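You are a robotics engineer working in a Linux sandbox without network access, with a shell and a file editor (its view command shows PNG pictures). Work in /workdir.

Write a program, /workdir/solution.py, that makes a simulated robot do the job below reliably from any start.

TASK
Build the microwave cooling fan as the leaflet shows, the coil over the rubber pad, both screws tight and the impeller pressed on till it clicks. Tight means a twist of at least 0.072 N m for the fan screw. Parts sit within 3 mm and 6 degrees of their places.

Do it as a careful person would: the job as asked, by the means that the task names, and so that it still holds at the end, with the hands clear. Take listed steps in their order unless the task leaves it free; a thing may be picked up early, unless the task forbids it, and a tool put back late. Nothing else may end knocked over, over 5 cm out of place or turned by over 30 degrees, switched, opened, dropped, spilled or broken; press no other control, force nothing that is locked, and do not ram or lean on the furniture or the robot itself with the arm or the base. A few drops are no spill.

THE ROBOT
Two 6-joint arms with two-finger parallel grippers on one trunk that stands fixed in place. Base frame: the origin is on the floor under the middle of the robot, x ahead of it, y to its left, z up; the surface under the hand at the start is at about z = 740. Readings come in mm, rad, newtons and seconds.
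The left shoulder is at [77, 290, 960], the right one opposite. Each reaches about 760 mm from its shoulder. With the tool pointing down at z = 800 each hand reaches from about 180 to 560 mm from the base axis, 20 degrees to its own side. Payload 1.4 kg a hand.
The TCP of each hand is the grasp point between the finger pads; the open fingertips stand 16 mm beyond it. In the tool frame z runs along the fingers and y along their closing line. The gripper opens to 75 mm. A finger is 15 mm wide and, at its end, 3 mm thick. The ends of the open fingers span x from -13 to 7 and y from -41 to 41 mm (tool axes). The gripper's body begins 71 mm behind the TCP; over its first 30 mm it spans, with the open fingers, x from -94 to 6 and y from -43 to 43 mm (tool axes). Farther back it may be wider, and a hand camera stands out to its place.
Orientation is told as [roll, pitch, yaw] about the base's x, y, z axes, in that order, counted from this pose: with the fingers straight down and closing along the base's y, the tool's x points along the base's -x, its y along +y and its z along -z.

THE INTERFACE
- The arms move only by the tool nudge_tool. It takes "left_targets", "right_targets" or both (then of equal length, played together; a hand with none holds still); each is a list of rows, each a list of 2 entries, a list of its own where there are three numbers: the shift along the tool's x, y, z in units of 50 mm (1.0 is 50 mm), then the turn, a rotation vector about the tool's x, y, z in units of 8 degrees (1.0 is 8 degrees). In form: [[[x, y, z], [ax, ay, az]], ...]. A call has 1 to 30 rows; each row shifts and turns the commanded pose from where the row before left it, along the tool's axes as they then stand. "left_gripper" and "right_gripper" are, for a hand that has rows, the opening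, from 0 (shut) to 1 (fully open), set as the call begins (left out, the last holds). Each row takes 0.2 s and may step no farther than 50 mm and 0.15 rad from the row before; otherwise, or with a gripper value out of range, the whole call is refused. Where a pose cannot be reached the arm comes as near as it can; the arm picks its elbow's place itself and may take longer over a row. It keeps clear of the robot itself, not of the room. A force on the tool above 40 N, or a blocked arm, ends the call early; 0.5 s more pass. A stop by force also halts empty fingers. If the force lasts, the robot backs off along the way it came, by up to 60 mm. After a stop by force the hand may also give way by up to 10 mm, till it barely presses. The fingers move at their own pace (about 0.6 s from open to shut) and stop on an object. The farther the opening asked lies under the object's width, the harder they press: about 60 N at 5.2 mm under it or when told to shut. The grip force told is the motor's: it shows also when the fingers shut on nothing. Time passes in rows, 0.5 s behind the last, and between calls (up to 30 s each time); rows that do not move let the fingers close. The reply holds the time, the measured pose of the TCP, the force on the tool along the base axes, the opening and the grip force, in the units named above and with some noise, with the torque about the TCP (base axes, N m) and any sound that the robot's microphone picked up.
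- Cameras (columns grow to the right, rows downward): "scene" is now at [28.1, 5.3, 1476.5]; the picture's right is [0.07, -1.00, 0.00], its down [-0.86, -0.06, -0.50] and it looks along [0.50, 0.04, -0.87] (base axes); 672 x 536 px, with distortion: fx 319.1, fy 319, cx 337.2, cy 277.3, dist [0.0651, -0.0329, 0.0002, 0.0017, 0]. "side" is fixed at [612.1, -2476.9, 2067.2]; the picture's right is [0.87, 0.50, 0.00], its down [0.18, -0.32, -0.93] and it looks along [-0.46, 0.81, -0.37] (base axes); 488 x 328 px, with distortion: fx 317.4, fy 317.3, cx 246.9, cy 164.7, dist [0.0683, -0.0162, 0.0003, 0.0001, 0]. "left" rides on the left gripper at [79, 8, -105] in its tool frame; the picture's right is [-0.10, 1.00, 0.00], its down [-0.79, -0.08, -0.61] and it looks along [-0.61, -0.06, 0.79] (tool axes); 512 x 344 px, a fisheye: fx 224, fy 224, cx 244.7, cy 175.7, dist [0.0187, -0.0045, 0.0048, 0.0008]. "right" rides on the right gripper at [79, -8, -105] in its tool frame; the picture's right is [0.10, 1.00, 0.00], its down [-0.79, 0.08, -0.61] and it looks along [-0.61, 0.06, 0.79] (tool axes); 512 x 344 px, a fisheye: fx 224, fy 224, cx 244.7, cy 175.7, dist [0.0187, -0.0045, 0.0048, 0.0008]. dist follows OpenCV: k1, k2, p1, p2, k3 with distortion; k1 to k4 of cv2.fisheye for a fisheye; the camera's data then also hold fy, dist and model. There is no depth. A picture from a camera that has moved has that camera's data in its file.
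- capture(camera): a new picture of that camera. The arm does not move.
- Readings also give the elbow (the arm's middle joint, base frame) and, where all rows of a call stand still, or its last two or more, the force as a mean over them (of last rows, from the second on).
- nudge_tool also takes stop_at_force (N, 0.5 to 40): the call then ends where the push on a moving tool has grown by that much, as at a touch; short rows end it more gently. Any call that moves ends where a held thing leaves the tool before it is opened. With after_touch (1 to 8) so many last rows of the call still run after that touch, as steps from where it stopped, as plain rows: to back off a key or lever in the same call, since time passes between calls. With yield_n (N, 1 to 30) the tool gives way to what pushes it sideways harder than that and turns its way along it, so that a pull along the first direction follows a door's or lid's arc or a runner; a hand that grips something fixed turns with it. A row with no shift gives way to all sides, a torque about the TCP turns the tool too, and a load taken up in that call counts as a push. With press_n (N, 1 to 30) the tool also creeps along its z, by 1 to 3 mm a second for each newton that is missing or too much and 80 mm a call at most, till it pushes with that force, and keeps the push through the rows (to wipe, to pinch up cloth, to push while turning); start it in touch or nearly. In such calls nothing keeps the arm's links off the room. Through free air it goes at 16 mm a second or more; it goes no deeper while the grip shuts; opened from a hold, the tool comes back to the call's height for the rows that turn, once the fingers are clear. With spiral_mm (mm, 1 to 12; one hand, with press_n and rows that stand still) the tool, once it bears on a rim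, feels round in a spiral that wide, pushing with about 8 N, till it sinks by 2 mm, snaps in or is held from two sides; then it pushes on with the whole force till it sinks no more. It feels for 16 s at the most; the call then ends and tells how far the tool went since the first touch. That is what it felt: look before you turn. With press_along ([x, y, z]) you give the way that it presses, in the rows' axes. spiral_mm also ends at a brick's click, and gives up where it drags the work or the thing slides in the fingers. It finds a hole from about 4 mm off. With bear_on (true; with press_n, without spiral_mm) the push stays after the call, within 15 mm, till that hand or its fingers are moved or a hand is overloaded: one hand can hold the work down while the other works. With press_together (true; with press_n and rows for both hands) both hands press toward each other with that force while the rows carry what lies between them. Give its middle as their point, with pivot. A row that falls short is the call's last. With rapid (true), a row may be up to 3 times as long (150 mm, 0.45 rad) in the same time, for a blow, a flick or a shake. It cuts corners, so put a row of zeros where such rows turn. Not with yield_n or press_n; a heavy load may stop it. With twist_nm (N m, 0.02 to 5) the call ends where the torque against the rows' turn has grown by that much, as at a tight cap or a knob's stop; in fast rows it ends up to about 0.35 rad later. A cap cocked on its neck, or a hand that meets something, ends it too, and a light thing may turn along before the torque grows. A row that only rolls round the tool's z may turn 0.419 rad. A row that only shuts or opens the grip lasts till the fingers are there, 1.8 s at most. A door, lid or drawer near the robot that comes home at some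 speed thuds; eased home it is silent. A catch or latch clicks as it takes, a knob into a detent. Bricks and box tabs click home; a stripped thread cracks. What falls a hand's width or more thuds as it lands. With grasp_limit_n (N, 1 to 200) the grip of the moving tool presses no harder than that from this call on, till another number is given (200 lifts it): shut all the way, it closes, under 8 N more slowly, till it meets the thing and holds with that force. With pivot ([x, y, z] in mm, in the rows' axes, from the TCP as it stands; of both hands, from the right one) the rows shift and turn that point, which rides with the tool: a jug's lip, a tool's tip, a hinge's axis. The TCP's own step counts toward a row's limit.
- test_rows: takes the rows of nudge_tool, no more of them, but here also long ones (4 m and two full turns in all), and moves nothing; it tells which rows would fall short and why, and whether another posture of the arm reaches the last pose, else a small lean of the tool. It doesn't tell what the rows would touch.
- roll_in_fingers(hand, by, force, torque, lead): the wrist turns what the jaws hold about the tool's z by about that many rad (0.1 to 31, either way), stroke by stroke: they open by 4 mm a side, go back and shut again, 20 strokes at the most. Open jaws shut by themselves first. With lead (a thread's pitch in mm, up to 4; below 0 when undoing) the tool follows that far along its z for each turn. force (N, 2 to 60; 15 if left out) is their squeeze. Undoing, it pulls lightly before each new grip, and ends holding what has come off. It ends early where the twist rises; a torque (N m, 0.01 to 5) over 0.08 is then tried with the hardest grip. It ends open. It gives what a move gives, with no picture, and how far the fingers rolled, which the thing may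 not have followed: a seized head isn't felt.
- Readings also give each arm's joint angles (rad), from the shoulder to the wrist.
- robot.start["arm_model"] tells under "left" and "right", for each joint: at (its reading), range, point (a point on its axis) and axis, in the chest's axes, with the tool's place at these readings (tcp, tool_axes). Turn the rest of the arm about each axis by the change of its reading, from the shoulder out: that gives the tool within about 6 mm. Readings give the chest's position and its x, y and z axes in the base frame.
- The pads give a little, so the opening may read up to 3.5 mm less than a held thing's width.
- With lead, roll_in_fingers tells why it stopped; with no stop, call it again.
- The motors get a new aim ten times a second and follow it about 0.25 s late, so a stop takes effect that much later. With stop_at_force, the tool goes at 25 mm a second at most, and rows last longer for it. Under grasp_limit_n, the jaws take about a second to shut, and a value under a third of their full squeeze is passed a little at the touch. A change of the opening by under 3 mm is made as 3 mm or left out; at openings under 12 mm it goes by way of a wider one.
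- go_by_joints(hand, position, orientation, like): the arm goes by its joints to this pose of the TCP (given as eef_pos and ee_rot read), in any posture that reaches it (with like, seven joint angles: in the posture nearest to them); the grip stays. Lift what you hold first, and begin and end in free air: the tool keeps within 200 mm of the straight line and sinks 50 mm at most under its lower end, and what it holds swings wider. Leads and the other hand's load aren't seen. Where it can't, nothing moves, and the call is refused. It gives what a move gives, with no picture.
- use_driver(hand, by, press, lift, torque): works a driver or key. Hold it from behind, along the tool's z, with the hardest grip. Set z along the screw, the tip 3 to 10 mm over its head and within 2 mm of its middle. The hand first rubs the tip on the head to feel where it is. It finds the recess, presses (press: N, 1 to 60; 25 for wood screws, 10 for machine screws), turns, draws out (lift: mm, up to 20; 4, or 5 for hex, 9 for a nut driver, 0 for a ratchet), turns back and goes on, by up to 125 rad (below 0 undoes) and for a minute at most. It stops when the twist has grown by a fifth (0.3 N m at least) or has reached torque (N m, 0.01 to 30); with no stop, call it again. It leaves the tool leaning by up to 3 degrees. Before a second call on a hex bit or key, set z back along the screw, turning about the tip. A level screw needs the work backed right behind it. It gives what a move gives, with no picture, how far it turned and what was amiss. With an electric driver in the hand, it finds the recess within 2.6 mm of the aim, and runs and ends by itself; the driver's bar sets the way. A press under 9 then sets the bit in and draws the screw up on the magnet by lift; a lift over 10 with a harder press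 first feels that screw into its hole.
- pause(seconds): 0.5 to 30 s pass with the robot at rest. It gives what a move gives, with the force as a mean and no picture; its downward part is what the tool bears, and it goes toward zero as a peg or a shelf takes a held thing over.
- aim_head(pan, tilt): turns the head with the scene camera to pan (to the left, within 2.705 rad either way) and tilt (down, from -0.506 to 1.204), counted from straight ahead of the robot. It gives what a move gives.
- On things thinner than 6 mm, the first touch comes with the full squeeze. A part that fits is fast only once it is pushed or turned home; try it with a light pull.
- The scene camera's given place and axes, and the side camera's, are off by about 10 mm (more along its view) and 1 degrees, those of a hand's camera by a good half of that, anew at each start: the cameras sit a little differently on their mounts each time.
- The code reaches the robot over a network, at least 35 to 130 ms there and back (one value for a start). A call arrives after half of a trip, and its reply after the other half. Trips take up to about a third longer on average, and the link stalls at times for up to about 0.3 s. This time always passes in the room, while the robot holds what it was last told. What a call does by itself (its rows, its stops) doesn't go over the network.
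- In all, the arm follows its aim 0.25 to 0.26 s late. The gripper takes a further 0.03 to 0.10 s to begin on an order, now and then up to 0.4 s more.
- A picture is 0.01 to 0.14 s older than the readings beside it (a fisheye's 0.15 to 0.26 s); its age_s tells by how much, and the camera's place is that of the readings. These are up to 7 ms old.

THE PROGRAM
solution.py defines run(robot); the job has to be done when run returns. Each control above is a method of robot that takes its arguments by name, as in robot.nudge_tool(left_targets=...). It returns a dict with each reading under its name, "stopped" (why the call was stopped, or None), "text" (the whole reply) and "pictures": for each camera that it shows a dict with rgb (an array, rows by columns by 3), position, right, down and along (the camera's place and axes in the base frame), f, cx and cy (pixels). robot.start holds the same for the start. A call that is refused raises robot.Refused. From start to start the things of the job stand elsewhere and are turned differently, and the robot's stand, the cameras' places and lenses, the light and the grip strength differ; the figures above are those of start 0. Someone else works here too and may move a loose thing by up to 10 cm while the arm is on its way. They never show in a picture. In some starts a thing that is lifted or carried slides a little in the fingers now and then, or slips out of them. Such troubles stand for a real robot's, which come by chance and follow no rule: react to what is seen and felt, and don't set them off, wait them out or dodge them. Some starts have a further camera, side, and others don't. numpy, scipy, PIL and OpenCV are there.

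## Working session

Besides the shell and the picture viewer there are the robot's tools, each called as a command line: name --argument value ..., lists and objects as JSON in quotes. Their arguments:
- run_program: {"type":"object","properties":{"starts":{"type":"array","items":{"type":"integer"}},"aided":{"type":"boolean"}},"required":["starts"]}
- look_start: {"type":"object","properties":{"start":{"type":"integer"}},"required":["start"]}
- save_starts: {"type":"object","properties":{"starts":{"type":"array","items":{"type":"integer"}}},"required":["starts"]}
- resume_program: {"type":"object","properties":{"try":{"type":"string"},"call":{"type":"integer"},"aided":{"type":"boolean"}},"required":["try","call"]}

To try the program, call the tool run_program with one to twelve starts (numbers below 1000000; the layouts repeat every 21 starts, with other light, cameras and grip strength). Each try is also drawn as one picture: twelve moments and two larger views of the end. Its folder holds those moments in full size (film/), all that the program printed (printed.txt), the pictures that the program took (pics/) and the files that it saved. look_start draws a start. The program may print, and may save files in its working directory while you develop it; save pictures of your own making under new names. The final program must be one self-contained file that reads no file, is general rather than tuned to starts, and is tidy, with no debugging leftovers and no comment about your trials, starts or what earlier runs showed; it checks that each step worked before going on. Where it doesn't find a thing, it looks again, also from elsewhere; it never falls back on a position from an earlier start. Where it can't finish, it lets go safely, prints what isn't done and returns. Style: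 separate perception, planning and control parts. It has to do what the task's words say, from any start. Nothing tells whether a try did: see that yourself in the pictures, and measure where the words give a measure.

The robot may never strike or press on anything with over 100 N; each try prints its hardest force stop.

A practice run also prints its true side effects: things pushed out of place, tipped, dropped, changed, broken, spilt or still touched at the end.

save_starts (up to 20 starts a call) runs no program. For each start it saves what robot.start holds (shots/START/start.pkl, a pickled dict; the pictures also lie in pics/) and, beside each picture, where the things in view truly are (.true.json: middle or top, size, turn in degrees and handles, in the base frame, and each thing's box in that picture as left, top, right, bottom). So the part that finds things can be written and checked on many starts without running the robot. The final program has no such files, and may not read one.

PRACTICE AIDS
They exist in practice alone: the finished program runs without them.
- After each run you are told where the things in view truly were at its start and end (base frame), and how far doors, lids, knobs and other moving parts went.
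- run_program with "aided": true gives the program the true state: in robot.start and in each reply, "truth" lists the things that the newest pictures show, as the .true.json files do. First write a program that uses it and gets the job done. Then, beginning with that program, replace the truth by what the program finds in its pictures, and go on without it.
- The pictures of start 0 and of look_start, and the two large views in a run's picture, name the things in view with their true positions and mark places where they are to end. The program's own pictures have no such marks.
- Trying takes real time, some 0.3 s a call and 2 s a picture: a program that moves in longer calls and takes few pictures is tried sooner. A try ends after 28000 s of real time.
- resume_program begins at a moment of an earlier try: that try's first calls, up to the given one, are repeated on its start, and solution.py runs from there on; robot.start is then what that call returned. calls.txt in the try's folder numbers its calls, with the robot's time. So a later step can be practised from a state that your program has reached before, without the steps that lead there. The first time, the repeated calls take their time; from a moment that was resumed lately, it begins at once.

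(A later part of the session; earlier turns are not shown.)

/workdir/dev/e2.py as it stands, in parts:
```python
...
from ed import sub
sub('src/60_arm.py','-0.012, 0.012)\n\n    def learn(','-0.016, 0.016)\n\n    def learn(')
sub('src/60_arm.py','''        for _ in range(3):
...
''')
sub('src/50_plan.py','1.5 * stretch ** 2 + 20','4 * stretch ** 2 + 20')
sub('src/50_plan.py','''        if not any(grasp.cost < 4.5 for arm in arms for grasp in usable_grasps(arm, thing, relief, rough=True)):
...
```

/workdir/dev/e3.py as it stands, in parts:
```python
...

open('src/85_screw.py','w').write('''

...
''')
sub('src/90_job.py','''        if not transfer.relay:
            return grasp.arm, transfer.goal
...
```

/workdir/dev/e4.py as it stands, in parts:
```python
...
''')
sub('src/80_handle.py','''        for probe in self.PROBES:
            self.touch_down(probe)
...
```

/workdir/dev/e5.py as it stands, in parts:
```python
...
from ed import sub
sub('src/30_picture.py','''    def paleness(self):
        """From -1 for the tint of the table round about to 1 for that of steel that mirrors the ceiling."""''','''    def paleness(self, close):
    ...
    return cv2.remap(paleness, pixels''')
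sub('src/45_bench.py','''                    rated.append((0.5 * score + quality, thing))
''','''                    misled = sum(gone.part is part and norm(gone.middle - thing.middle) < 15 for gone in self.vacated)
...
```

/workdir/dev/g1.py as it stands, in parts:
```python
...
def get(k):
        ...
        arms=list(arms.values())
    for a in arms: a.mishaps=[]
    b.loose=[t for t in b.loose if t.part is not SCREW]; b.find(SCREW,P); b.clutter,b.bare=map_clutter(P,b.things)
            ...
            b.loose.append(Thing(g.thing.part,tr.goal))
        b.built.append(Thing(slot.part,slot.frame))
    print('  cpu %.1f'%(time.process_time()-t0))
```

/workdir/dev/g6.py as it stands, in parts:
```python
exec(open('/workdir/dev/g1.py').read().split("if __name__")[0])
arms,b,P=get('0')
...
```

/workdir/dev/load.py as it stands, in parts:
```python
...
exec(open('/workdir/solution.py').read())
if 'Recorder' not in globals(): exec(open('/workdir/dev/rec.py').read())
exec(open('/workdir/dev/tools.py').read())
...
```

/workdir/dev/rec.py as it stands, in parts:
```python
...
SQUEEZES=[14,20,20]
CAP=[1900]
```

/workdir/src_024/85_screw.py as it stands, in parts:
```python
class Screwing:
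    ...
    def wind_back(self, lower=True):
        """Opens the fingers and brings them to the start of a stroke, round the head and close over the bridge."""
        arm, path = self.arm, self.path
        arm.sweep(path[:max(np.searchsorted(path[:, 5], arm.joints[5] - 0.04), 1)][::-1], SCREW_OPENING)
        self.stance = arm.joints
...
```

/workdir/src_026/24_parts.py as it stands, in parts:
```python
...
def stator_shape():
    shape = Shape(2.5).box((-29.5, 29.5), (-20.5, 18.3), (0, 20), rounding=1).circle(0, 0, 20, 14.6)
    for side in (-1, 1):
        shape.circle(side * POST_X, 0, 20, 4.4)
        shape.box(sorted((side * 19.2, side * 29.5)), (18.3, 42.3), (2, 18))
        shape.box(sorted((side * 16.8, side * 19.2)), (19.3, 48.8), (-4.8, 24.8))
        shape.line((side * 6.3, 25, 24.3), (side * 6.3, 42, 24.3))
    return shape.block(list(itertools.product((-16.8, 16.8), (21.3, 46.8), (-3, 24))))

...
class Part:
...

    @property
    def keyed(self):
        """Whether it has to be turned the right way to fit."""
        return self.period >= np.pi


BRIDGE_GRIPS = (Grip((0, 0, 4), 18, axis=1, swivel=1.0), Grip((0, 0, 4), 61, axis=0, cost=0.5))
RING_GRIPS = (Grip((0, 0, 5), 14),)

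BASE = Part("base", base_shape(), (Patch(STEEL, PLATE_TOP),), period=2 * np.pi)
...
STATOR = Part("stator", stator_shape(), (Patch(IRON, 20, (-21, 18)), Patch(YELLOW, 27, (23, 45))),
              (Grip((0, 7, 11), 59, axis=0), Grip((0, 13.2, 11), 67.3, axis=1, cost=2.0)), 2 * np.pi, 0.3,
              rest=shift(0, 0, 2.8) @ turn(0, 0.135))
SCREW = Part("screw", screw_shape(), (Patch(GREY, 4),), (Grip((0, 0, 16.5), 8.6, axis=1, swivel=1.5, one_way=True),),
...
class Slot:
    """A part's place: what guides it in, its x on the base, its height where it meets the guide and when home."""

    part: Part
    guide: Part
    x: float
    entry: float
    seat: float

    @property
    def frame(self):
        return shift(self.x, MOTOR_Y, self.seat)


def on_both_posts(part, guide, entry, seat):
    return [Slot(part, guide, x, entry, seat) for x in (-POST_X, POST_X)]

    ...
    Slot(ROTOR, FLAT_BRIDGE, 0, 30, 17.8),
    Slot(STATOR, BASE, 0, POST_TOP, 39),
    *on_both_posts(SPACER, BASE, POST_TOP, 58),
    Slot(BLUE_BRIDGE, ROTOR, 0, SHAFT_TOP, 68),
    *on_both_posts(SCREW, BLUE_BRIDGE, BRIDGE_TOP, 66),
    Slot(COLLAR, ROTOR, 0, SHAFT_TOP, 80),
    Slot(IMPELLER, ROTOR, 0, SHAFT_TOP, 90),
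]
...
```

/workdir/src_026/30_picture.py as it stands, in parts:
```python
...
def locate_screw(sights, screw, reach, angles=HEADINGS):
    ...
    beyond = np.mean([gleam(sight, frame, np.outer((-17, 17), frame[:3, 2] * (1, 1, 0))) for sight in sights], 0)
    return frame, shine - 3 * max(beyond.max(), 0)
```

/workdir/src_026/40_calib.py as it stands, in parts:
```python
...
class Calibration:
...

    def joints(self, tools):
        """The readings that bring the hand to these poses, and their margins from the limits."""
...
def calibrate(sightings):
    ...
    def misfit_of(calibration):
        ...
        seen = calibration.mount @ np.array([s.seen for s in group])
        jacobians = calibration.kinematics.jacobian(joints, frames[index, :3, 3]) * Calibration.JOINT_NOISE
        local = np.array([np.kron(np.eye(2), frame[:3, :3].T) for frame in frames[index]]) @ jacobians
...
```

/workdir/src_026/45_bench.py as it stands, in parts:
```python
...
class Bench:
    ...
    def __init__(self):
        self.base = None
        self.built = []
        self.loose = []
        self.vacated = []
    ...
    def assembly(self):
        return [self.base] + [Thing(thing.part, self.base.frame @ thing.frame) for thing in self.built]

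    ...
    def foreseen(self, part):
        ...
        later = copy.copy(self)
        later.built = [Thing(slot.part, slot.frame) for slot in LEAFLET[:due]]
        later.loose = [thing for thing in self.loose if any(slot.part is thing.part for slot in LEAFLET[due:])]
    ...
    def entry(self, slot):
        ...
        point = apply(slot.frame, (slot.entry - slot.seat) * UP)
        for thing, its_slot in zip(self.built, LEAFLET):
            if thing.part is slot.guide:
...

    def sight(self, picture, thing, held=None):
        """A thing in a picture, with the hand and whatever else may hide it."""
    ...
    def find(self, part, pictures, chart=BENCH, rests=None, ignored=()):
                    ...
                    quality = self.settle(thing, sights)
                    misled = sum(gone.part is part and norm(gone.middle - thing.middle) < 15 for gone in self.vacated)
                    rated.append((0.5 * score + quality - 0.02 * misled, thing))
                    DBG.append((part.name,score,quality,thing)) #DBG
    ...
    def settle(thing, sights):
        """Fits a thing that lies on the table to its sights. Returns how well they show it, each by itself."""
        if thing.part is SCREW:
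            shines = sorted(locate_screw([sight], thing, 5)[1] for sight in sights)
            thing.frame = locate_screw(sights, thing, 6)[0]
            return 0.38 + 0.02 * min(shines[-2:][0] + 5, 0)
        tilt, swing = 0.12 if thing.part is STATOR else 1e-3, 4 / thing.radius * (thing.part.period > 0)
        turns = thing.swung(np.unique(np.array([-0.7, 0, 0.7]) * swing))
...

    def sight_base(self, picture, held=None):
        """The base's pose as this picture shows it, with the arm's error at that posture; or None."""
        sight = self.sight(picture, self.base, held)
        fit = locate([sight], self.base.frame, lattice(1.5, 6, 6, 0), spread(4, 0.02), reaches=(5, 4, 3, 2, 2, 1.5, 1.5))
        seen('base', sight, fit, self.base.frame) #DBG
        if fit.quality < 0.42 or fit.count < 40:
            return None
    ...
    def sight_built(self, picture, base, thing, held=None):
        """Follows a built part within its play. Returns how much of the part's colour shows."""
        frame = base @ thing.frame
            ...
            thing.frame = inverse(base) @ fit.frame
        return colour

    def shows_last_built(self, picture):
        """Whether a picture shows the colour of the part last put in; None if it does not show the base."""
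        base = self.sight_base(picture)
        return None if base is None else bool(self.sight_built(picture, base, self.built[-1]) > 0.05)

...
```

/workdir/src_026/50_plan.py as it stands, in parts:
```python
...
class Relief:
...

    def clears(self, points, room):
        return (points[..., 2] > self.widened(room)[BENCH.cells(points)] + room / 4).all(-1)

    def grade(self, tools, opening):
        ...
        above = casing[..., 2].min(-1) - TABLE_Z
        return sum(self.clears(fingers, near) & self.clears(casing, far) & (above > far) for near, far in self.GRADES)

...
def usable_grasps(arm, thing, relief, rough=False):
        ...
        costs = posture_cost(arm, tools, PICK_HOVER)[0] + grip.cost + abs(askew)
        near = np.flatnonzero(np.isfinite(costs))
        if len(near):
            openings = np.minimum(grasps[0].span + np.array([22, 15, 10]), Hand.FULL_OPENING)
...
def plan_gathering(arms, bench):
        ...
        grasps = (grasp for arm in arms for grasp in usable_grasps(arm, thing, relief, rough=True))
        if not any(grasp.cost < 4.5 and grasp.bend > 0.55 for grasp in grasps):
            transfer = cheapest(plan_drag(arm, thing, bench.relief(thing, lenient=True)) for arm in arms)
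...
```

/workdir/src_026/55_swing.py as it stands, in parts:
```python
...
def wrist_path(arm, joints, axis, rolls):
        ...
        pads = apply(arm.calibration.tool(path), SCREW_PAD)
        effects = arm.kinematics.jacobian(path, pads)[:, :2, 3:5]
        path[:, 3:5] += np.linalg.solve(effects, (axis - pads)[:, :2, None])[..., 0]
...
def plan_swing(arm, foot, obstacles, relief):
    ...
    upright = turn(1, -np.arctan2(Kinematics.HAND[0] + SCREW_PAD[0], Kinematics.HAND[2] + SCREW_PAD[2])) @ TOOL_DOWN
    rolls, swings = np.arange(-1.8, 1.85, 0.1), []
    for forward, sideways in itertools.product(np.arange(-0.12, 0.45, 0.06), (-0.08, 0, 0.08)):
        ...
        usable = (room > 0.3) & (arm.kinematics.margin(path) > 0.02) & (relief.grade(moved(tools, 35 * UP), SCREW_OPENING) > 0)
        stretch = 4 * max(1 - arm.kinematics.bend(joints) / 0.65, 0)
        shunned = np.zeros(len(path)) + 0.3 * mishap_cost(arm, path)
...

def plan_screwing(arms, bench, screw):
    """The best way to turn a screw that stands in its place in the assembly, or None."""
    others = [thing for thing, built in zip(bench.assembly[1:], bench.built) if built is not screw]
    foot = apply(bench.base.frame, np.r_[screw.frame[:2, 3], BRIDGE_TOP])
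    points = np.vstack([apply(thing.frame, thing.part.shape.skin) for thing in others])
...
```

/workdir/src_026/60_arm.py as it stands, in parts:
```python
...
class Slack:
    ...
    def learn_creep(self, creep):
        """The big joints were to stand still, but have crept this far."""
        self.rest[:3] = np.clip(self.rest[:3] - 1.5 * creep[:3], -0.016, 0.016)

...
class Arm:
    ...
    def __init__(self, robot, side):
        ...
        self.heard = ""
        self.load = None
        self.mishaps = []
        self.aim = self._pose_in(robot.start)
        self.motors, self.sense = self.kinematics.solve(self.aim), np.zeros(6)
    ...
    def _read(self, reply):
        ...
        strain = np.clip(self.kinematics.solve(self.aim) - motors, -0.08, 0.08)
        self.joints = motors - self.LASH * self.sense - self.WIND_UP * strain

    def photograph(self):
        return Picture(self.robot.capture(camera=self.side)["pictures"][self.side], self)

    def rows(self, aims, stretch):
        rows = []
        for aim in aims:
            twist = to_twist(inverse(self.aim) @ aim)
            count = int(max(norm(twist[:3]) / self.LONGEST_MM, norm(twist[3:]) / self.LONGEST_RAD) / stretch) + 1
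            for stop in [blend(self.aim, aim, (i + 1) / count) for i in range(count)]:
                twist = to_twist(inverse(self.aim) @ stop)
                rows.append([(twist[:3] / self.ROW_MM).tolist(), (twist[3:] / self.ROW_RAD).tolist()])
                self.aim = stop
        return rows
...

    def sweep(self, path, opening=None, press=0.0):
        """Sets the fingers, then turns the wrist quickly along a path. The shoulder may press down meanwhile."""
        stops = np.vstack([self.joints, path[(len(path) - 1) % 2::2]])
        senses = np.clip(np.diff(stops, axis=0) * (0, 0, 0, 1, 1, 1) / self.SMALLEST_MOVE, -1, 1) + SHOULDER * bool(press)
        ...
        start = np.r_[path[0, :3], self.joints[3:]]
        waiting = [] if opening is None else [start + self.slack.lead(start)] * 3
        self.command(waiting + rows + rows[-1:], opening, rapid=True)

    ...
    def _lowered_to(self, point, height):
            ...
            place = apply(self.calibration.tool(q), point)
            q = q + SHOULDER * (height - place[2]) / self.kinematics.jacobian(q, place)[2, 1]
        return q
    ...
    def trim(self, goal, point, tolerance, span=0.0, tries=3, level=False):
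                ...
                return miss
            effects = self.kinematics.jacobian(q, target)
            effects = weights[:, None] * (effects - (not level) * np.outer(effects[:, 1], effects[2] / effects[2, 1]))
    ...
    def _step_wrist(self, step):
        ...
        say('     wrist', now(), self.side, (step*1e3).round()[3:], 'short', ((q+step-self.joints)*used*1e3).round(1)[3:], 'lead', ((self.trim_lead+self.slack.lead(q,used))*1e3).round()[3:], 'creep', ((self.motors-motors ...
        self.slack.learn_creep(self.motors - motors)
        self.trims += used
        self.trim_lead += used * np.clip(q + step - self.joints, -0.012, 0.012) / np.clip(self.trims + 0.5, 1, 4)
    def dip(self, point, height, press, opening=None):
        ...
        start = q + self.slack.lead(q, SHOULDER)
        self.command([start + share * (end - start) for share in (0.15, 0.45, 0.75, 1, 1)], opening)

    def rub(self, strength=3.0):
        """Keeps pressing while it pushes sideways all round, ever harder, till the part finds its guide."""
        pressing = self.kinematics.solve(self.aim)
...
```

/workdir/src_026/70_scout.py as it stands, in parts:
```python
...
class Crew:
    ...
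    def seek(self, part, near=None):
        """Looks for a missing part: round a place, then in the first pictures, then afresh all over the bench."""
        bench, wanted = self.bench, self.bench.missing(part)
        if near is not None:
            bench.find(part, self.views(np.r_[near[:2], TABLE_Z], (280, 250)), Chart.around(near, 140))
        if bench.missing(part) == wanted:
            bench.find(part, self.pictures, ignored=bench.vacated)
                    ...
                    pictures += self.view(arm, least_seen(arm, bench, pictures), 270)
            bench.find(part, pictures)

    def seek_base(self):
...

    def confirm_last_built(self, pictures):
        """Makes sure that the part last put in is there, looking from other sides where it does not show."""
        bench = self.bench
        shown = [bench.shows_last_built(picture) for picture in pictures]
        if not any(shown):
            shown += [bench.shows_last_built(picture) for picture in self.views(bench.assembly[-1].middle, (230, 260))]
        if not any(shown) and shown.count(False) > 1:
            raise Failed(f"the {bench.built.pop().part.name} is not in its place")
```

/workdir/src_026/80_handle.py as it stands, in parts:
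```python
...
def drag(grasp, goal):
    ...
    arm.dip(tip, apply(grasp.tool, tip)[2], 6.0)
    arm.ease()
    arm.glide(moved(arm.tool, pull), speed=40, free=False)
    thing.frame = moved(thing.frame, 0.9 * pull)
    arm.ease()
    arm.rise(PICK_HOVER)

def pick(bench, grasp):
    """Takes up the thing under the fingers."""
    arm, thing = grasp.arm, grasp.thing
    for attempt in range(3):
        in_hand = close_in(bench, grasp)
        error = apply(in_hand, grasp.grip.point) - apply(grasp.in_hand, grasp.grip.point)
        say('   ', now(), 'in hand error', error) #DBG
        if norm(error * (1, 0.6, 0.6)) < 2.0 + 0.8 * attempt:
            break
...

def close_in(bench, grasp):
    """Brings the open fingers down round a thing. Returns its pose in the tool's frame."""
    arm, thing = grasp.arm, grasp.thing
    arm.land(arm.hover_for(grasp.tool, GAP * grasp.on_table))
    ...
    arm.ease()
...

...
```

```bash
cd /workdir; cat > /tmp/e1.py <<'E'
exec(open('/workdir/dev/ed.py').read())
S='/workdir/src/'
# 1 jacobian
sub(S+'40_calib.py','''    def joints(self, tools):''','''    def jacobian(self, q, point):
        """How a point of the hand and the hand's turn truly follow each reading."""
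        v = self.values
        angles = q + v[self.OFFSET] + v[self.FLEX] * self.kinematics.gravity_torques(q)
        return self.kinematics.jacobian(angles, apply(inverse(self._trunk(v)), point))

    def joints(self, tools):''')
sub(S+'40_calib.py','calibration.kinematics.jacobian(joints, frames','calibration.jacobian(joints, frames')
sub(S+'55_swing.py','arm.kinematics.jacobian(path, pads)','arm.calibration.jacobian(path, pads)')
sub(S+'60_arm.py','self.kinematics.jacobian(q, place)[2, 1]','self.calibration.jacobian(q, place)[2, 1]')
sub(S+'60_arm.py','effects = self.kinematics.jacobian(q, target)','effects = self.calibration.jacobian(q, target)')
# 2 anchor
sub(S+'60_arm.py','self.rest[:3] - 1.5 * creep[:3]','self.rest[:3] - creep[:3]')
sub(S+'60_arm.py','''        self.load = None
        self.mishaps = []''','''        self.load = None
        self.anchor = None
        self.mishaps = []''')
sub(S+'60_arm.py','''self.WIND_UP * strain

''','''self.WIND_UP * strain
        if self.anchor is not None:
            self.slack.rest[:3] = np.clip(self.anchor - self.joints[:3], -0.03, 0.03)

    @contextlib.contextmanager
    def anchored(self):
        """Keeps the command of the big joints where they are now, however they creep while the wrist works."""
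        rest, self.anchor = self.slack.rest.copy(), self.joints[:3].copy()
        try:
            yield
        finally:
            self.slack.rest, self.anchor = rest, None

''')
sub(S+'60_arm.py','''        self.slack.learn_creep(self.motors - motors)
''','''        if self.anchor is None:
            self.slack.learn_creep(self.motors - motors)
''')
sub(S+'60_arm.py','''    def sweep(self, path, opening=None, press=0.0):
        """Sets the fingers, then turns the wrist quickly along a path. The shoulder may press down meanwhile."""
        stops = np.vstack([self.joints, path[(len(path) - 1) % 2::2]])''','''    def sweep(self, path, opening=None, press=0.0, wait=0):
        """Sets the fingers, waits some rows and turns the wrist quickly along a path. The shoulder may press down meanwhile."""
        stops = np.vstack([self.joints, path[(len(path) - 1) % 3::3]])''')
sub(S+'60_arm.py','''        waiting = [] if opening is None else [start + self.slack.lead(start)] * 3
        self.command(waiting + rows + rows[-1:], opening, rapid=True)''','''        self.command([start + self.slack.lead(start)] * wait + rows, opening, rapid=True)''')
sub(S+'55_swing.py','np.arange(-1.8, 1.85, 0.1)','np.arange(-2.0, 2.05, 0.1)')
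sub(S+'55_swing.py','bend(joints) / 0.65','bend(joints) / 0.95')
sub(S+'55_swing.py','''def plan_screwing(arms, bench, screw):''','''def plan_screwing(arms, bench, slot):''')
sub(S+'55_swing.py','''zip(bench.assembly[1:], bench.built) if built is not screw]
    foot = apply(bench.base.frame, np.r_[screw.frame[:2, 3], BRIDGE_TOP])''','''zip(bench.assembly[1:], bench.built) if its_slot != slot]
    foot = apply(bench.base.frame, np.r_[slot.frame[:2, 3], BRIDGE_TOP])''')
sub(S+'55_swing.py','for thing, built in zip','for thing, its_slot in zip')
# 5 stator
sub(S+'24_parts.py','''    shape = Shape(2.5).box((-29.5, 29.5), (-20.5, 18.3), (0, 20), rounding=1).circle(0, 0, 20, 14.6)
    for side in (-1, 1):
        shape.circle(side * POST_X, 0, 20, 4.4)
        shape.box(sorted((side * 19.2, side * 29.5)), (18.3, 42.3), (2, 18))
        shape.box(sorted((side * 16.8, side * 19.2)), (19.3, 48.8), (-4.8, 24.8))
        shape.line((side * 6.3, 25, 24.3), (side * 6.3, 42, 24.3))
    return shape.block(list(itertools.product((-16.8, 16.8), (21.3, 46.8), (-3, 24))))''','''    shape = Shape(2.5).box((-29.5, 29.5), (-20.5, 19.6), (0.1, 18), rounding=1).circle(0, 0, 18, 14.9)
    for side in (-1, 1):
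        shape.circle(side * POST_X, 0, 18, 4.4)
        shape.box(sorted((side * 19.2, side * 29.5)), (19.6, 41.5), (0, 17.6))
        shape.box(sorted((side * 16.5, side * 19.2)), (20.7, 48.3), (-6.3, 23.5))
        shape.line((side * 6.3, 25, 23.3), (side * 6.3, 42, 23.3))
    return shape.block(list(itertools.product((-16.5, 16.5), (22.7, 46.3), (-4.7, 23))))''')
sub(S+'24_parts.py','''(Grip((0, 7, 11), 59, axis=0), Grip((0, 13.2, 11), 67.3, axis=1, cost=2.0)), 2 * np.pi, 0.3,
              rest=shift(0, 0, 2.8) @ turn(0, 0.135))''','''(Grip((0, 7, 10), 59, axis=0), Grip((0, 13, 10), 67.3, axis=1, cost=2.0)), 2 * np.pi, 0.3,
              rest=shift(0, 0, 3.0) @ turn(0, 0.145))''')
sub(S+'24_parts.py','Slot(STATOR, BASE, 0, POST_TOP, 39)','Slot(STATOR, BASE, 0, POST_TOP, 40)')
# 6 casing
sub(S+'50_plan.py','''    def clears(self, points, room):
        return (points[..., 2] > self.widened(room)[BENCH.cells(points)] + room / 4).all(-1)''','''    def clears(self, points, room, headroom=0.25):
        """Whether points have this room beside them, and a share of it under them."""
        return (points[..., 2] > self.widened(room)[BENCH.cells(points)] + headroom * room).all(-1)''')
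sub(S+'50_plan.py','self.clears(casing, far) &','self.clears(casing, far, 0.8) &')
# 9 picks
sub(S+'50_plan.py','''        near = np.flatnonzero(np.isfinite(costs))
''','''        if thing.part is SCREW:
            rays = unit(thing.middle - (tools @ arm.calibration.mount)[:, :3, 3])
            costs += 6 * np.maximum(np.abs(rays @ thing.frame[:3, 2]) - 0.5, 0)
        near = np.flatnonzero(np.isfinite(costs))
''')
sub(S+'50_plan.py','grasp.bend > 0.55 for','grasp.bend > (0.7 if thing.radius < 12 else 0.55) for')
# 10 screws
sub(S+'30_picture.py','''    return frame, shine - 3 * max(beyond.max(), 0)
''','''    return frame, shine - 3 * max(beyond.max(), 0)


def gleam_around(sights, screw):
    """The most that gleams next to a supposed screw: little if it lies by itself, more if it is a bit of something else."""
    return max(np.mean([gleam(sight, frame, 17 * unit(frame[None, :3, 2] * (1, 1, 0))) for sight in sights])
               for frame in screw.frame @ screw.swung(HEADINGS))
''')
sub(S+'45_bench.py','''            return 0.38 + 0.02 * min(shines[-2:][0] + 5, 0)''','''            return 0.38 + 0.02 * min(shines[-2:][0] + 5, 0) - 0.006 * np.clip(gleam_around(sights, thing) + 27, -9, 30)''')
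sub(S+'45_bench.py','''                    misled = sum(gone.part is part and norm(gone.middle - thing.middle) < 15 for gone in self.vacated)
                    rated.append((0.5 * score + quality - 0.02 * misled, thing))''','''                    rated.append((0.5 * score + quality - 0.02 * self.times_vacated(thing), thing))''')
sub(S+'45_bench.py','''    def sight(self, picture, thing, held=None):''','''    def times_vacated(self, thing):
        """How often a part of this kind has been taken from this place, or sought there in vain."""
        return sum(gone.part is thing.part and norm(gone.middle - thing.middle) < 15 for gone in self.vacated)

    def sight(self, picture, thing, held=None):''')
sub(S+'70_scout.py','''        bench, wanted = self.bench, self.bench.missing(part)
        if near is not None:
            bench.find(part, self.views(np.r_[near[:2], TABLE_Z], (280, 250)), Chart.around(near, 140))''','''        bench, wanted = self.bench, self.bench.missing(part)
        misleading = [thing for thing in bench.vacated if thing.part is part and bench.times_vacated(thing) > 1]
        if near is not None:
            bench.find(part, self.views(np.r_[near[:2], TABLE_Z], (280, 250)), Chart.around(near, 140), ignored=misleading)''')
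sub(S+'70_scout.py','''            bench.find(part, pictures)
''','''            bench.find(part, pictures, ignored=misleading)
            if misleading and bench.missing(part) == wanted:
                bench.find(part, pictures)
''')
# 8 built as dict
sub(S+'45_bench.py','        self.built = []\n','        self.built = {}\n')
sub(S+'45_bench.py','for thing in self.built]','for thing in self.built.values()]')
sub(S+'45_bench.py','later.built = [Thing(slot.part, slot.frame) for slot in LEAFLET[:due]]','later.built = {slot: Thing(slot.part, slot.frame) for slot in LEAFLET[:due]}')
sub(S+'45_bench.py','for thing, its_slot in zip(self.built, LEAFLET):','for its_slot, thing in self.built.items():')
# 3 sight_base
sub(S+'45_bench.py','''    def sight_base(self, picture, held=None):
        """The base's pose as this picture shows it, with the arm's error at that posture; or None."""
        sight = self.sight(picture, self.base, held)
''','''    def sight_base(self, picture, held=None, last=None):
        """The base's pose as this picture shows it, with the arm's error at that posture; or None.

        Where the base is all but hidden, its last sighting holds.
        """
        sight = self.sight(picture, self.base, held)
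        if last is not None and len(sight.edges(last)[0]) < 45:
            return last
''')
sub(S+'45_bench.py','if fit.quality < 0.42 or fit.count < 40:','if fit.quality < 0.37 or fit.count < 35:')
sub(S+'45_bench.py','''Returns how much of the part's colour shows."""''','''Returns whether its colour and its edges show."""''')
sub(S+'45_bench.py','''        return colour

    def shows_last_built(self, picture):
        """Whether a picture shows the colour of the part last put in; None if it does not show the base."""
        base = self.sight_base(picture)
        return None if base is None else bool(self.sight_built(picture, base, self.built[-1]) > 0.05)''','''        return bool(colour > 0.03 and colour + fit.quality > 0.5)

    def shows_built(self, picture, slot):
        """Whether a picture shows a part in its slot; None if it does not show the base."""
        base = self.sight_base(picture)
        return None if base is None else self.sight_built(picture, base, self.built[slot])''')
sub(S+'70_scout.py','''    def confirm_last_built(self, pictures):
        """Makes sure that the part last put in is there, looking from other sides where it does not show."""
        bench = self.bench
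        shown = [bench.shows_last_built(picture) for picture in pictures]
        if not any(shown):
            shown += [bench.shows_last_built(picture) for picture in self.views(bench.assembly[-1].middle, (230, 260))]
        if not any(shown) and shown.count(False) > 1:
            raise Failed(f"the {bench.built.pop().part.name} is not in its place")''','''    def confirm_built(self, slot):
        """Makes sure that a part is in its slot, looking from other sides where it does not show."""
        bench = self.bench
        shown = [bench.shows_built(self.working.photograph(), slot)]
        if not any(shown):
            shown += [bench.shows_built(picture, slot) for picture in self.views((bench.base.frame @ slot.frame)[:3, 3], (230, 260))]
        if not any(shown) and shown.count(False) > 1:
            raise Failed(f"the {bench.built.pop(slot).part.name} is not in its place")''')
E
python /tmp/e1.py; grep -h "built " runs/026*/say.txt | grep -v "flat\|blue\|rotor" | awk '{p=$4; q=$5; c=$NF; sub("q","",q); print p, (c>0.03 && c+q>0.5)?"ok":"no"}' | sort | uniq -c; grep -h "built " runs/026*/say.txt | grep "flat\|blue\|rotor" | sed 's/ bridge/bridge/' | awk '{p=$4; q=$5; c=$NF; sub("q","",q); print p, (c>0.03 && c+q>0.5)?"ok":"no"}' | sort | uniq -c;  grep -h "built screw" runs/02[56]*/say.txt | cut -c1-100 | head -50
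```

```text
      5 collar ok
      1 grommet no
     21 grommet ok
      5 impeller ok
     21 screw ok
     44 spacer ok
     11 stator ok
    152 bluebridge ok
     65 flatbridge ok
     10 rotor no
    108 rotor ok
  ~ [455] built screw q0.47 n46 d [-0.2  0.1  0. ] [0 0 0] colour 0.52
  ~ [496] built screw q0.51 n49 d [0.1 0.2 0. ] [0 0 0] colour 0.44
  ~ [517] built screw q0.36 n46 d [ 0.  -0.1 -0. ] [0 0 0] colour 0.52
  ~ [568] built screw q0.54 n48 d [-0. -0. -0.] [0 0 0] colour 0.51
  ~ [430] built screw q0.53 n44 d [-0.  -0.1 -0. ] [0 0 0] colour 0.53
  ~ [471] built screw q0.58 n46 d [-0.1 -0.1 -0. ] [0 0 0] colour 0.55
  ~ [427] built screw q0.57 n48 d [ 0.  -0.1 -0. ] [0 0 0] colour 0.59
  ~ [477] built screw q0.35 n45 d [ 0.  0. -0.] [0 0 0] colour 0.47
  ~ [449] built screw q0.39 n46 d [0.1 0.1 0. ] [0 0 0] colour 0.55
  ~ [507] built screw q0.36 n51 d [ 0.  -0.2  0. ] [0 0 0] colour 0.56
  ~ [393] built screw q0.55 n44 d [-0.1 -0.  -0. ] [0 0 0] colour 0.55
  ~ [438] built screw q0.54 n44 d [-0.  -0.1  0. ] [0 0 0] colour 0.61
  ~ [383] built screw q0.46 n49 d [-0.   0.1 -0. ] [0 0 0] colour 0.53
  ~ [436] built screw q0.50 n46 d [ 0.  0. -0.] [0 0 0] colour 0.59
  ~ [668] built screw q0.26 n44 d [ 0.1 -0.  -0. ] [0 0 0] colour 0.47
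  ~ [783] built screw q0.42 n49 d [-0.1 -0.1  0. ] [0 0 0] colour 0.52
  ~ [416] built screw q0.52 n44 d [-0.3 -0.1 -0. ] [0 0 0] colour 0.57
  ~ [498] built screw q0.42 n31 d [ 0.1 -0.1  0. ] [0 0 0] colour 0.45
  ~ [457] built screw q0.51 n48 d [-0.1 -0.  -0. ] [0 0 0] colour 0.57
  ~ [509] built screw q0.47 n46 d [0.2 0.1 0. ] [0 0 0] colour 0.44
  ~ [732] built screw q0.51 n45 d [-0.1  0.  -0. ] [0 0 0] colour 0.56
  ~ [778] built screw q0.36 n46 d [0.1 0.1 0. ] [0 0 0] colour 0.46
  ~ [471] built screw q0.25 n45 d [-0.  0. -0.] [0 0 0] colour 0.47
  ~ [515] built screw q0.53 n48 d [ 0.1 -0.1  0. ] [0 0 0] colour 0.57
  ~ [427] built screw q0.51 n48 d [ 0.  0. -0.] [0 0 0] colour 0.59
  ~ [479] built screw q0.44 n46 d [0.  0.1 0. ] [0 0 0] colour 0.35
  ~ [574] built screw q0.49 n44 d [-0.1  0.  -0. ] [0 0 0] colour 0.52
  ~ [386] built screw q0.42 n48 d [-0. -0. -0.] [0 0 0] colour 0.56
  ~ [438] built screw q0.45 n47 d [-0.1  0.1 -0. ] [0 0 0] colour 0.41
  ~ [460] built screw q0.55 n44 d [-0.  -0.1 -0. ] [0 0 0] colour 0.52
  ~ [530] built screw q0.34 n46 d [0.1 0.  0. ] [0 0 0] colour 0.45
  ~ [479] built screw q0.44 n46 d [0.1 0.  0. ] [0 0 0] colour 0.55
  ~ [700] built screw q0.46 n31 d [-0.  0.  0.] [0 0 0] colour 0.49
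  ~ [463] built screw q0.52 n45 d [ 0.1 -0.  -0. ] [0 0 0] colour 0.56
  ~ [507] built screw q0.40 n44 d [ 0.  -0.2  0. ] [0 0 0] colour 0.51
```

```bash
cd /workdir; for f in runs/02[456]*/say.txt; do awk -v f=$f '/PLAN stator/{g=$NF} /PLAN [^s]|PLAN sp|PLAN sc/{g=""} /closed/{if(g!="")print f,g,$3,$4,$6,$7,$8,$9}' $f; done | cut -c6-100 | grep -v " 59 "; for f in runs/026*/say.txt; do grep -m1 "built rotor" $f | cut -c1-100; done
```

```text
026_start245/say.txt 67.3 68.1 52.5 [ 5.24 -13.2 21.6
026_start249/say.txt 67.3 69.0 52.9 [ 4.91 13.2 19.61]
026_start249/say.txt 67.3 68.3 52.9 [ 6.43 13.2 20.49]
026_start249/say.txt 67.3 68.7 53.7 [ 6.68 13.2 21.8
026_start250/say.txt 67.3 68.3 53.6 [ 6.69 13.2 18.67]
  ~ [424] built rotor q0.56 n174 d [-0. -0. -0.] [0 0 0] colour 0.87
  ~ [206] built rotor q0.54 n211 d [-0.4  0.2 -0. ] [0 0 0] colour 0.99
  ~ [234] built rotor q0.59 n181 d [-0.1 -0.6  0. ] [0 0 0] colour 0.88
  ~ [239] built rotor q0.55 n212 d [-0.1 -0.3  0. ] [0 0 0] colour 0.86
  ~ [226] built rotor q0.54 n183 d [ 0.3 -0.   0. ] [0 0 0] colour 0.86
  ~ [252] built rotor q0.56 n213 d [ 0.2  0.1 -0. ] [0 0 0] colour 0.78
  ~ [280] built rotor q0.45 n185 d [-0.2  0.3  0. ] [0 0 0] colour 0.97
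  ~ [233] built rotor q0.68 n188 d [-0.  -0.2  0. ] [0 0 0] colour 0.83
  ~ [225] built rotor q0.48 n211 d [-0.1  0.3  0. ] [0 0 0] colour 0.98
  ~ [268] built rotor q0.46 n189 d [ 0.1 -0.1  0. ] [0 0 0] colour 0.94
  ~ [294] built rotor q0.55 n214 d [-0.1 -0.2  0. ] [0 0 0] colour 0.87
```

```bash
cd /workdir; cat > /tmp/e2.py <<'E'
exec(open('/workdir/dev/ed.py').read())
S='/workdir/src/'
sub(S+'24_parts.py','Grip((0, 13, 10), 67.3,','Grip((0, 14, 10), 69,')
sub(S+'45_bench.py','bool(colour > 0.03 and','bool(colour > (0.22 if thing.part is SCREW else 0.03) and')
sub(S+'24_parts.py','''    """A part's place: what guides it in, its x on the base, its height where it meets the guide and when home."""
''','''    """A part's place: what guides it in, its x on the base, its height where it meets the guide and when home.

    Of the depths under the guide's top, down to the first the part may still rest on it, and from the second
    it is surely in. It may then meet a further guide.
    """
''')
sub(S+'24_parts.py','''    seat: float

''','''    seat: float
    depths: tuple = (4.5, 4.5)
    then: "Slot" = None

''')
sub(S+'24_parts.py','''def on_both_posts(part, guide, entry, seat):
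    return [Slot(part, guide, x, entry, seat) for x in (-POST_X, POST_X)]''','''def on_both_posts(part, guide, *heights):
    return [Slot(part, guide, x, *heights) for x in (-POST_X, POST_X)]''')
sub(S+'24_parts.py','''    Slot(BLUE_BRIDGE, ROTOR, 0, SHAFT_TOP, 68),
    *on_both_posts(SCREW, BLUE_BRIDGE, BRIDGE_TOP, 66),''','''    Slot(BLUE_BRIDGE, ROTOR, 0, SHAFT_TOP, 68, then=Slot(BLUE_BRIDGE, BASE, 0, POST_TOP, 68, (0.8, 0.8))),
    *on_both_posts(SCREW, BLUE_BRIDGE, BRIDGE_TOP, 66, (2.0, 6.0)),''')
sub(S+'24_parts.py','Slot(IMPELLER, ROTOR, 0, SHAFT_TOP, 90),','Slot(IMPELLER, ROTOR, 0, SHAFT_TOP, 90, (2.2, 2.2)),')
# arm
sub(S+'60_arm.py','''    def sweep(self, path, opening=None, press=0.0, wait=0):
        """Sets the fingers, waits some rows and turns the wrist quickly along a path. The shoulder may press down meanwhile."""''','''    def sweep(self, path, opening=None, press=0.0, hasty=False):
        """Sets the fingers, then turns the wrist quickly along a path. The shoulder may press down meanwhile."""''')
sub(S+'60_arm.py','''        self.command([start + self.slack.lead(start)] * wait + rows, opening, rapid=True)''','''        waiting = [start + self.slack.lead(start)] * (0 if opening is None else 1 if hasty else 3)
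        self.command(waiting + rows + rows[-1:] * (not hasty), opening, rapid=True)''')
sub(S+'60_arm.py','''        self.load = None
        self.slack.carry(0.0)
''','''        self.load = None
        self.ease()
        self.slack.carry(0.0)
''')
sub(S+'60_arm.py','''(0.15, 0.45, 0.75, 1, 1)], opening)
''','''(0.15, 0.45, 0.75, 1, 1)], opening)
        if self.anchor is not None:
            self.anchor[1], self.slack.rest[1] = self.joints[1], 0.0
''')
H=S+'80_handle.py'
sub(H,'''def pick(bench, grasp):
    """Takes up the thing under the fingers."""''','''def pick(bench, grasp, tolerance):
    """Takes up the thing under the fingers, once they stand this near (mm) to the planned grip."""''')
sub(H,'in_hand = close_in(bench, grasp)','in_hand = close_in(bench, grasp, felt=attempt > 0 and grasp.on_table)')
sub(H,'< 2.0 + 0.8 * attempt','< tolerance + 0.8 * attempt')
sub(H,'''def close_in(bench, grasp):
    """Brings the open fingers down round a thing. Returns its pose in the tool's frame."""''','''def close_in(bench, grasp, felt):
    """Brings the open fingers down round a thing. Returns its pose in the tool's frame.

    Once the table has been felt beside the thing, a picture from above would add nothing.
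    """''')
sub(H,'''    bench.follow(thing, arm.photograph())
    if arm.trim''','''    if not felt:
        bench.follow(thing, arm.photograph())
    if arm.trim''')
sub(H,'''    arm.ease()
    arm.release(arm.opening + 18)''','''    arm.release(arm.opening + 18)''')
sub(H,'''        # Depths under the guide's top: down to the first the part may still rest on it, from the second it is surely in.
        self.resting, self.sunk = {SCREW: (2.0, 6.0), IMPELLER: (2.2, 2.2)}.get(slot.part, (4.5, 4.5))
''','''        self.stage = slot
''')
sub(H,'return self.slot.entry - self.place[2]','return self.stage.entry - self.place[2]')
sub(H,'return (self.place - self.bench.entry(self.slot)) * (1, 1, 0)','return (self.place - self.bench.entry(self.stage)) * (1, 1, 0)')
sub(H,'''    def look(self):
        picture = self.arm.photograph()''','''    def look(self, first=False):
        picture = self.arm.photograph()''')
sub(H,'self.bench.sight_base(picture, held)','self.bench.sight_base(picture, held, None if first else self.base)')
sub(H,'''        for thing in self.bench.built:
            if thing.part is self.slot.guide:''','''        for thing in self.bench.built.values():
            if thing.part is self.stage.guide:''')
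sub(H,"self.place-self.bench.entry(self.slot), 'turn'","self.place-self.bench.entry(self.stage), 'turn'")
sub(H,'''PLACE_HOVER) * UP))
        self.look()''','''PLACE_HOVER) * UP))
        self.look(first=True)''')
s=open(H).read(); a=s.index('    def touch_down('); b=s.index('    def press_home(')
s=s[:a]+'''    def line_up(self, probe):
        """Brings the part just over its guide, as exactly as may be. Returns the hand's pose when the two meet."""
        arm = self.arm
        for attempt in range(3):
            if attempt:
                arm.rise(10)
            entry = self.bench.entry(self.stage)
            over = [self.tool_for(entry * (1, 1, 0) + (self.place[2] - 10) * UP)] * bool(self.depth < -32)
            arm.land(*over, arm.hover_for(self.tool_for(entry), GAP), speed=60)
            beyond = unit(self.line_of_sight(self.look()) * (1, 1, 0))
            goal = self.tool_for(self.bench.entry(self.stage) + probe * beyond)
            miss = arm.trim(goal, self.load.in_hand[:3, 3], 0.35, span=POST_X * self.slot.part.keyed)
            say('   ', now(), 'trim miss %.2f probe %.1f'%(miss, probe)) #DBG
            if miss < 1.5:
                break
        return goal

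    def touch_down(self, goal, sunk):
        """Lowers the part onto its guide, and rubs it about unless it sinks this deep."""
        arm, origin = self.arm, self.load.in_hand[:3, 3]
        arm.dip(origin, apply(goal, origin)[2], self.PRESS)
        say('   ', now(), 'dip depth %.1f'%self.depth, self.aside[:2]) #DBG
        if self.depth < sunk:
            arm.rub()
            say('   ', now(), 'rub depth %.1f'%self.depth, self.aside[:2]) #DBG
        if 1.5 < self.depth < sunk:
            arm.dip(origin, apply(arm.tool, origin)[2], self.PRESS)
            arm.rub()
            say('   ', now(), 'rub again depth %.1f'%self.depth, self.aside[:2]) #DBG

    def learn_from_touch(self, picture):
        """The part rests on its guide, so an error in height tells that it is nearer or farther than thought."""
        ray = self.line_of_sight(picture)
        rise = min(self.depth, self.depth / 2) * ray[2] ** 2 / (ray[2] ** 2 + 0.12)
        most = 1.2 * abs(ray[2]) / max(norm(ray[:2]), 0.1)
        held = along_ray(self.load.at(self.arm.tool).frame, picture.camera[:3, 3], np.clip(rise, -most, most))
        self.load.in_hand = inverse(self.arm.tool) @ held

    def engage(self, stage):
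        """Feels for a guide, again and again till the part sinks onto it."""
        self.stage, part, (resting, sunk) = stage, stage.part, stage.depths
        for probe in self.PROBES:
            self.touch_down(self.line_up(probe), sunk)
            picture = self.look()
            if self.depth > sunk and part is SCREW and not self.load.tip_is_hidden(picture):
                raise Failed("the screw has passed beside its hole")
            if self.depth > sunk and norm(self.aside) < (3.5 if part.soft else 5.5) and (part is not IMPELLER or self.press_home()):
                return
            if abs(self.depth) < resting:
                self.learn_from_touch(picture)
            elif self.depth > 0 and sunk > 4.7:
                sunk -= 0.6
            self.arm.rise(13 + max(self.depth, 0))
        raise Failed(f"the {part.name} does not go onto the {stage.guide.name}")

'''+s[b:]
a=s.index('    def let_go(')
s=s[:a]+'''    def let_go(self):
        arm, slot = self.arm, self.slot
        self.look() #DBG
        self.bench.built[slot] = Thing(slot.part, slot.frame @ pose(self.turned if slot.part is IMPELLER else None))
        arm.release(self.load.grip.width + RELEASE_ROOM)
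        arm.rise(max(TABLE_Z + self.bench.top + 12 - arm.lowest, 25))

    def run(self):
        """A part that leaves the fingers when it is on its guide may have dropped home, which a look will tell."""
        slot = self.slot
        self.come_over()
        try:
            for stage in filter(None, (slot, slot.then)):
                self.engage(stage)
            if not self.seat():
                raise Failed(f"the {slot.part.name} does not go home")
        except Slipped:
            say('   ', now(), 'SLIPPED ON GUIDE', self.place) #DBG
            if self.place[2] > slot.entry or slot.part is IMPELLER and not self.arm.has_heard_click:
                raise
        self.let_go()
        self.crew.confirm_built(slot)
'''
open(H,'w').write(s)
sub(H,'(1.0 if slot.part is BLUE_BRIDGE else 4.0)','(2.0 if slot.part is BLUE_BRIDGE else 4.0)')
sub(H,'COLLAR) else 3.5)','COLLAR) else 3.3)')
sub(H,"        self.look() #DBG\n","")
sub(H,'''        arm, slot = self.arm, self.slot
        self.bench.built[slot]''','''        arm, slot = self.arm, self.slot
        say('   ', now(), 'let go at', self.place-slot.frame[:3,3]) #DBG
        self.bench.built[slot]''')
W=S+'85_screw.py'
sub(W,'''    def __init__(self, crew, screw):
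        self.crew, self.bench, self.screw = crew, crew.bench, screw
        self.swing = plan_screwing(crew.arms, crew.bench, screw)''','''    def __init__(self, crew, slot):
        self.crew, self.bench, self.slot, self.screw = crew, crew.bench, slot, crew.bench.built[slot]
        self.swing = plan_screwing(crew.arms, crew.bench, slot)''')
sub(W,'np.r_[screw.frame[:2, 3], BRIDGE_TOP])','np.r_[slot.frame[:2, 3], BRIDGE_TOP])')
sub(W,'''    def look(self):
        """Finds the screw's axis."""
        base = self.bench.sight_base(self.arm.photograph())
        if base is None:
            raise Gone(self.bench.base)
        self.foot = apply(base, np.r_[self.screw.frame[:2, 3], BRIDGE_TOP])
''','''    def look(self, last=None):
        """Finds the screw's axis. Returns the base's pose."""
        base = self.bench.sight_base(self.arm.photograph(), last=last)
        if base is None:
            raise Gone(self.bench.base)
        self.foot = apply(base, np.r_[self.slot.frame[:2, 3], BRIDGE_TOP])
        return base
''')
sub(W,'''head, and feels what it takes to turn the wrist there."""''','''head."""''')
sub(W,'''        self.look()
        tool = moved''','''        base = self.look()
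        tool = moved''')
sub(W,'''        self.look()
        self.wind_back()
        for stretch in np.array_split(self.path[1:], 3):
            arm.sweep(stretch)
            self.idle_moments.append(arm.moment)
''','''        self.look(base)

    def feel_wrist(self):
        """Feels what it takes to turn the wrist with the fingers open."""
        self.wind_back()
        for stretch in np.array_split(self.path[1:], 3):
            self.arm.sweep(stretch)
            self.idle_moments.append(self.arm.moment)
''')
sub(W,'''    def wind_back(self):''','''    def wind_back(self, hasty=False):''')
sub(W,'''        arm, path, motors = self.arm, self.path, self.arm.motors
''','''        arm, path = self.arm, self.path
''')
sub(W,'''[::-1], SCREW_OPENING)
        arm.slack.learn_creep(arm.motors - motors)
''','''[::-1], SCREW_OPENING, hasty=hasty)
        if not arm.in_step:
            raise Failed(f"the {arm.side} arm is at the end of its reach")
''')
sub(W,"self.clearance] #DBG","self.clearance, (arm.anchor-arm.joints[:3])*1e3] #DBG")
sub(W,"if above < (height + 1.5 if height else self.touching + 0.9):","if above < (height + 1.5 if height else self.touching + 0.9 + 0.6 * max(self.standing, 0)):")
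sub(W,'''    @property
    def turn_left(self):
        """How far the screw has yet to be turned at the least, by the count of the strokes so far."""
        return (self.screw.frame[2, 3] - SCREW_HOME) / THREAD_PITCH * 2 * np.pi
''','''    @property
    def standing(self):
        """How high the head is off its seat at the least, by the count of the strokes so far."""
        return self.screw.frame[2, 3] - SCREW_HOME

    @property
    def turn_left(self):
        return self.standing / THREAD_PITCH * 2 * np.pi
''')
sub(W,'''    def turn(self, path, opening=None, press=0.0):''','''    def turn(self, path, opening=None, press=0.0, hasty=False):''')
sub(W,'arm.sweep(path, opening, press)','arm.sweep(path, opening, press, hasty)')
sub(W,'''        self.wind_back()
        self.come_down(4.0 * starting)
        self.turn(self.path[1:], 0, 6.0 * starting)''','''        self.wind_back(hasty=not starting)
        self.come_down(4.0 * starting)
        self.turn(self.path[1:], 0, 6.0 * starting, hasty=not starting)''')
s=open(W).read(); a=s.index('        stroke, free, resisted, slips =')
s=s[:a]+'''        stroke, free, resisted = np.ptp(self.swing.rolls), True, False
        for _ in range(int(self.MOST_TURN / stroke)):
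            if free and self.turn_left > stroke:
                free = self.run_down(starting=self.turn_left > 30.0)
                continue
            went = self.tighten(self.FIRM if resisted else self.TIGHT)
            if resisted and went is not None and went < 0.45:
                return
            resisted = went is not None
            free = not resisted
        raise Failed("the screw does not get tight")

    def run(self):
        self.come_round()
        try:
            with self.arm.anchored():
                self.feel_wrist()
                self.turn_home()
        finally:
            self.arm.release(self.WIDE - 4)
            self.arm.rise(42)
            self.crew.confirm_built(self.slot)
'''
open(W,'w').write(s)
J=S+'90_job.py'
sub(J,'ATTEMPTS = 6','ATTEMPTS = 8')
sub(J,'''    bench, detours = crew.bench, 0
''','''    bench, detours, surprises = crew.bench, 0, []
''')
sub(J,'''        if not hover(crew, grasp):
            continue
''','''        if not hover(crew, grasp):
            surprises.append(grasp.thing)
            if surprises.count(grasp.thing) > 2:
                raise Gone(grasp.thing)
            continue
''')
sub(J,'pick(bench, grasp)','pick(bench, grasp, 3.2 if transfer.relay else 2.0)')
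sub(J,'if len(crew.bench.built) == LEAFLET.index(slot):','if slot not in crew.bench.built:')
sub(J,'''    Screwing(crew, crew.bench.built[LEAFLET.index(slot)]).run()''','''    fill(crew, slot)
    Screwing(crew, slot).run()''')
sub(J,'''    arm.ease()
    if arm.load is None:
        arm.release(arm.opening + RELEASE_ROOM)
''','''    if arm.load:
        arm.ease()
    else:
        arm.release(arm.opening + RELEASE_ROOM)
''')
sub('/workdir/dev/g1.py','b.built.append(Thing(slot.part,slot.frame))','b.built[slot]=Thing(slot.part,slot.frame)')
sub('/workdir/dev/g1.py','    for a in arms: a.mishaps=[]','    b.built={}\n    for a in arms: a.mishaps=[]; a.anchor=None')
sub('/workdir/dev/rec.py','CAP=[1900]','CAP=[2400]')
E
python /tmp/e2.py && ./build.sh dev/rec.py && cat dev/fake.py | head -60; grep -n "^R *=" dev/f4.py
```

```text
"""smoke test: kinematic robot without physics; perception runs on stale pictures and its results are overridden"""
exec(open('/workdir/dev/load.py').read())
import copy
START=pickle.load(open('/workdir/shots/1/start.pkl','rb'))
class Fake:
    class Refused(Exception): pass
    def __init__(s): s.start=START; s.state={k:v for k,v in START.items() if k!='pictures'}; s.aim={}; s.q={}; s.arms={}; s.t=0; s.width=0; s.n=0; s.truth=[]
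    def put(s,h,aim):
        a=s.arms[h]; k=a.kinematics; c=k.solve(aim); m=k.margin(c)
        if m<-.0: print('  fake: margin',m,c)
        q=s.q.get(h,a.motors); f=a.slack.friction(q); mid=c-a.slack.lead(q); q=np.clip(q,mid-f,mid+f); low=Hand.lowest(a.calibration.tool(q-Arm.WIND_UP*np.clip(c-q+.02*SHOULDER,-.08,.08)),20)-TABLE_Z; q=q-SHOULDER*min(low,0)/k.jacobian(q)[2,1]; s.q[h]=q; s.aim[h]=aim; T=k.forward(q)
        J=np.zeros(7); J[k.REAL_JOINTS]=k.sign*(q-k.mirror_at)
        s.state.update({h+'_eef_pos':T[:3,3].tolist(),h+'_ee_rot':Rotation.from_matrix((T@TOOL_DOWN)[:3,:3]).as_euler('xyz').tolist(),h+'_joint angles':J.tolist()})
    def reply(s): s.n+=1; return dict(s.state,t=s.t,stopped=None,text='')
    def nudge_tool(s,**k):
        for h in SIDES:
            rows=k.get(h+'_targets',[]); assert len(rows)<=30
            for d,r in rows:
                assert norm(np.array(d))<=1+2*k.get('rapid',0) and norm(np.array(r))*np.radians(8)<=.15+.3*k.get('rapid',0)
                s.put(h,s.aim.get(h,s.arms[h].aim)@from_twist(np.r_[np.array(d)*50,np.array(r)*np.radians(8)])); s.t+=.2
            if h+'_gripper' in k: s.state[h+'_gripper_width']=max(75*k[h+'_gripper'],s.width)
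        s.t+=.6; return s.reply()
    def go_by_joints(s,hand,position,orientation): s.put(hand,pose(Rotation.from_euler('xyz',orientation).as_matrix(),position)@TOOL_DOWN); return s.reply()
    def capture(s,camera): s.n+=1; s.t+=.2; return dict(pictures=START['pictures'],text='',stopped=None)
def stub(cls,name,result):
    real=getattr(cls,name)
    def f(self,*a,**k): r=result(self,*a,**k); real(self,*a,**k); return r() if callable(r) else r
    setattr(cls,name,f)
def keep(o,attr):
    v=getattr(o,attr).copy()
    def back(): setattr(o,attr,v); return v
    return back
def fake_crew(layout):
    Fitting.PRESS=5.5
    robot=Fake(); crew=Crew(robot); arms,b,T=ck(f'016_start{layout}','bench'); A,P,_=ck(f'016_start{layout}','survey')
    for a in crew.arms: robot.arms[a.side]=a; a.calibration.values=arms[a.side].calibration.values; a.calibration.table_tint=arms[a.side].calibration.table_tint; robot.aim[a.side]=a.aim
    for p in P: p.arm=robot.arms[p.arm.side]; p._values=None
    crew.bench=b; crew.pictures=P
    def rs(s,thing,p,reach): return thing.frame
    global pick; real=pick
    def pick(bench,g): robot.width=g.grip.width-1.5; return real(bench,g)
    stub(Bench,'resight',rs); stub(Bench,'sight_base',lambda s,*a:keep(s.base,'frame')); stub(Load,'settle_screw',lambda s,p:keep(s,'in_hand')); stub(Load,'resight',lambda s,p:keep(s,'in_hand')); stub(Bench,'sight_built',lambda s,p,b,t,*a:(lambda k:lambda:(k(),1)[1])(keep(t,'frame')))
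    stub(Load,'tip_is_hidden',lambda s,p:True)
    for a in crew.arms: a.resynchronise(); a.follow(joint_line(a.joints,crew.posture(a,*crew.WAITING)))
    return robot,crew
if __name__=='__main__':
    _os.makedirs('/tmp/fake',exist_ok=True); _os.chdir('/tmp/fake'); say=print if len(sys.argv)>3 else lambda *a:None
    robot,crew=fake_crew(int(sys.argv[1])); robot.truth=[dict(name='fan screw',centre=(0,0,812),yaw=0,tilt=0)]
    Screwing.twist=property(lambda s:.2*(s.turn_left<0)); Fitting.depth=property(lambda s:s.slot.entry-s.place[2]+2); Fitting.press_home=(lambda f:lambda s:f(s) or s.depth>2)(Fitting.press_home)
    persist(crew,gather)
    for w,step,slot in list_steps()[:int(sys.argv[2])]:
        try: persist(crew,step,slot)
        except Failed as e: print('FAILED',e); break
        print(w,'t %.0f calls %d cpu %.0f'%(robot.t,robot.n,time.process_time()))
    stand_down(crew)
2:R=dict(enumerate('026_start252 024_start211 026_start233 026_start255 025_start235 026_start257 026_start258 025_start238 024_start218 024_start219 024_start220 026_start242 025_start243 025_start244 026_start245 025_start246 026_start268 025_start248 026_start249 026_start250 026_start251'.split()))
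```

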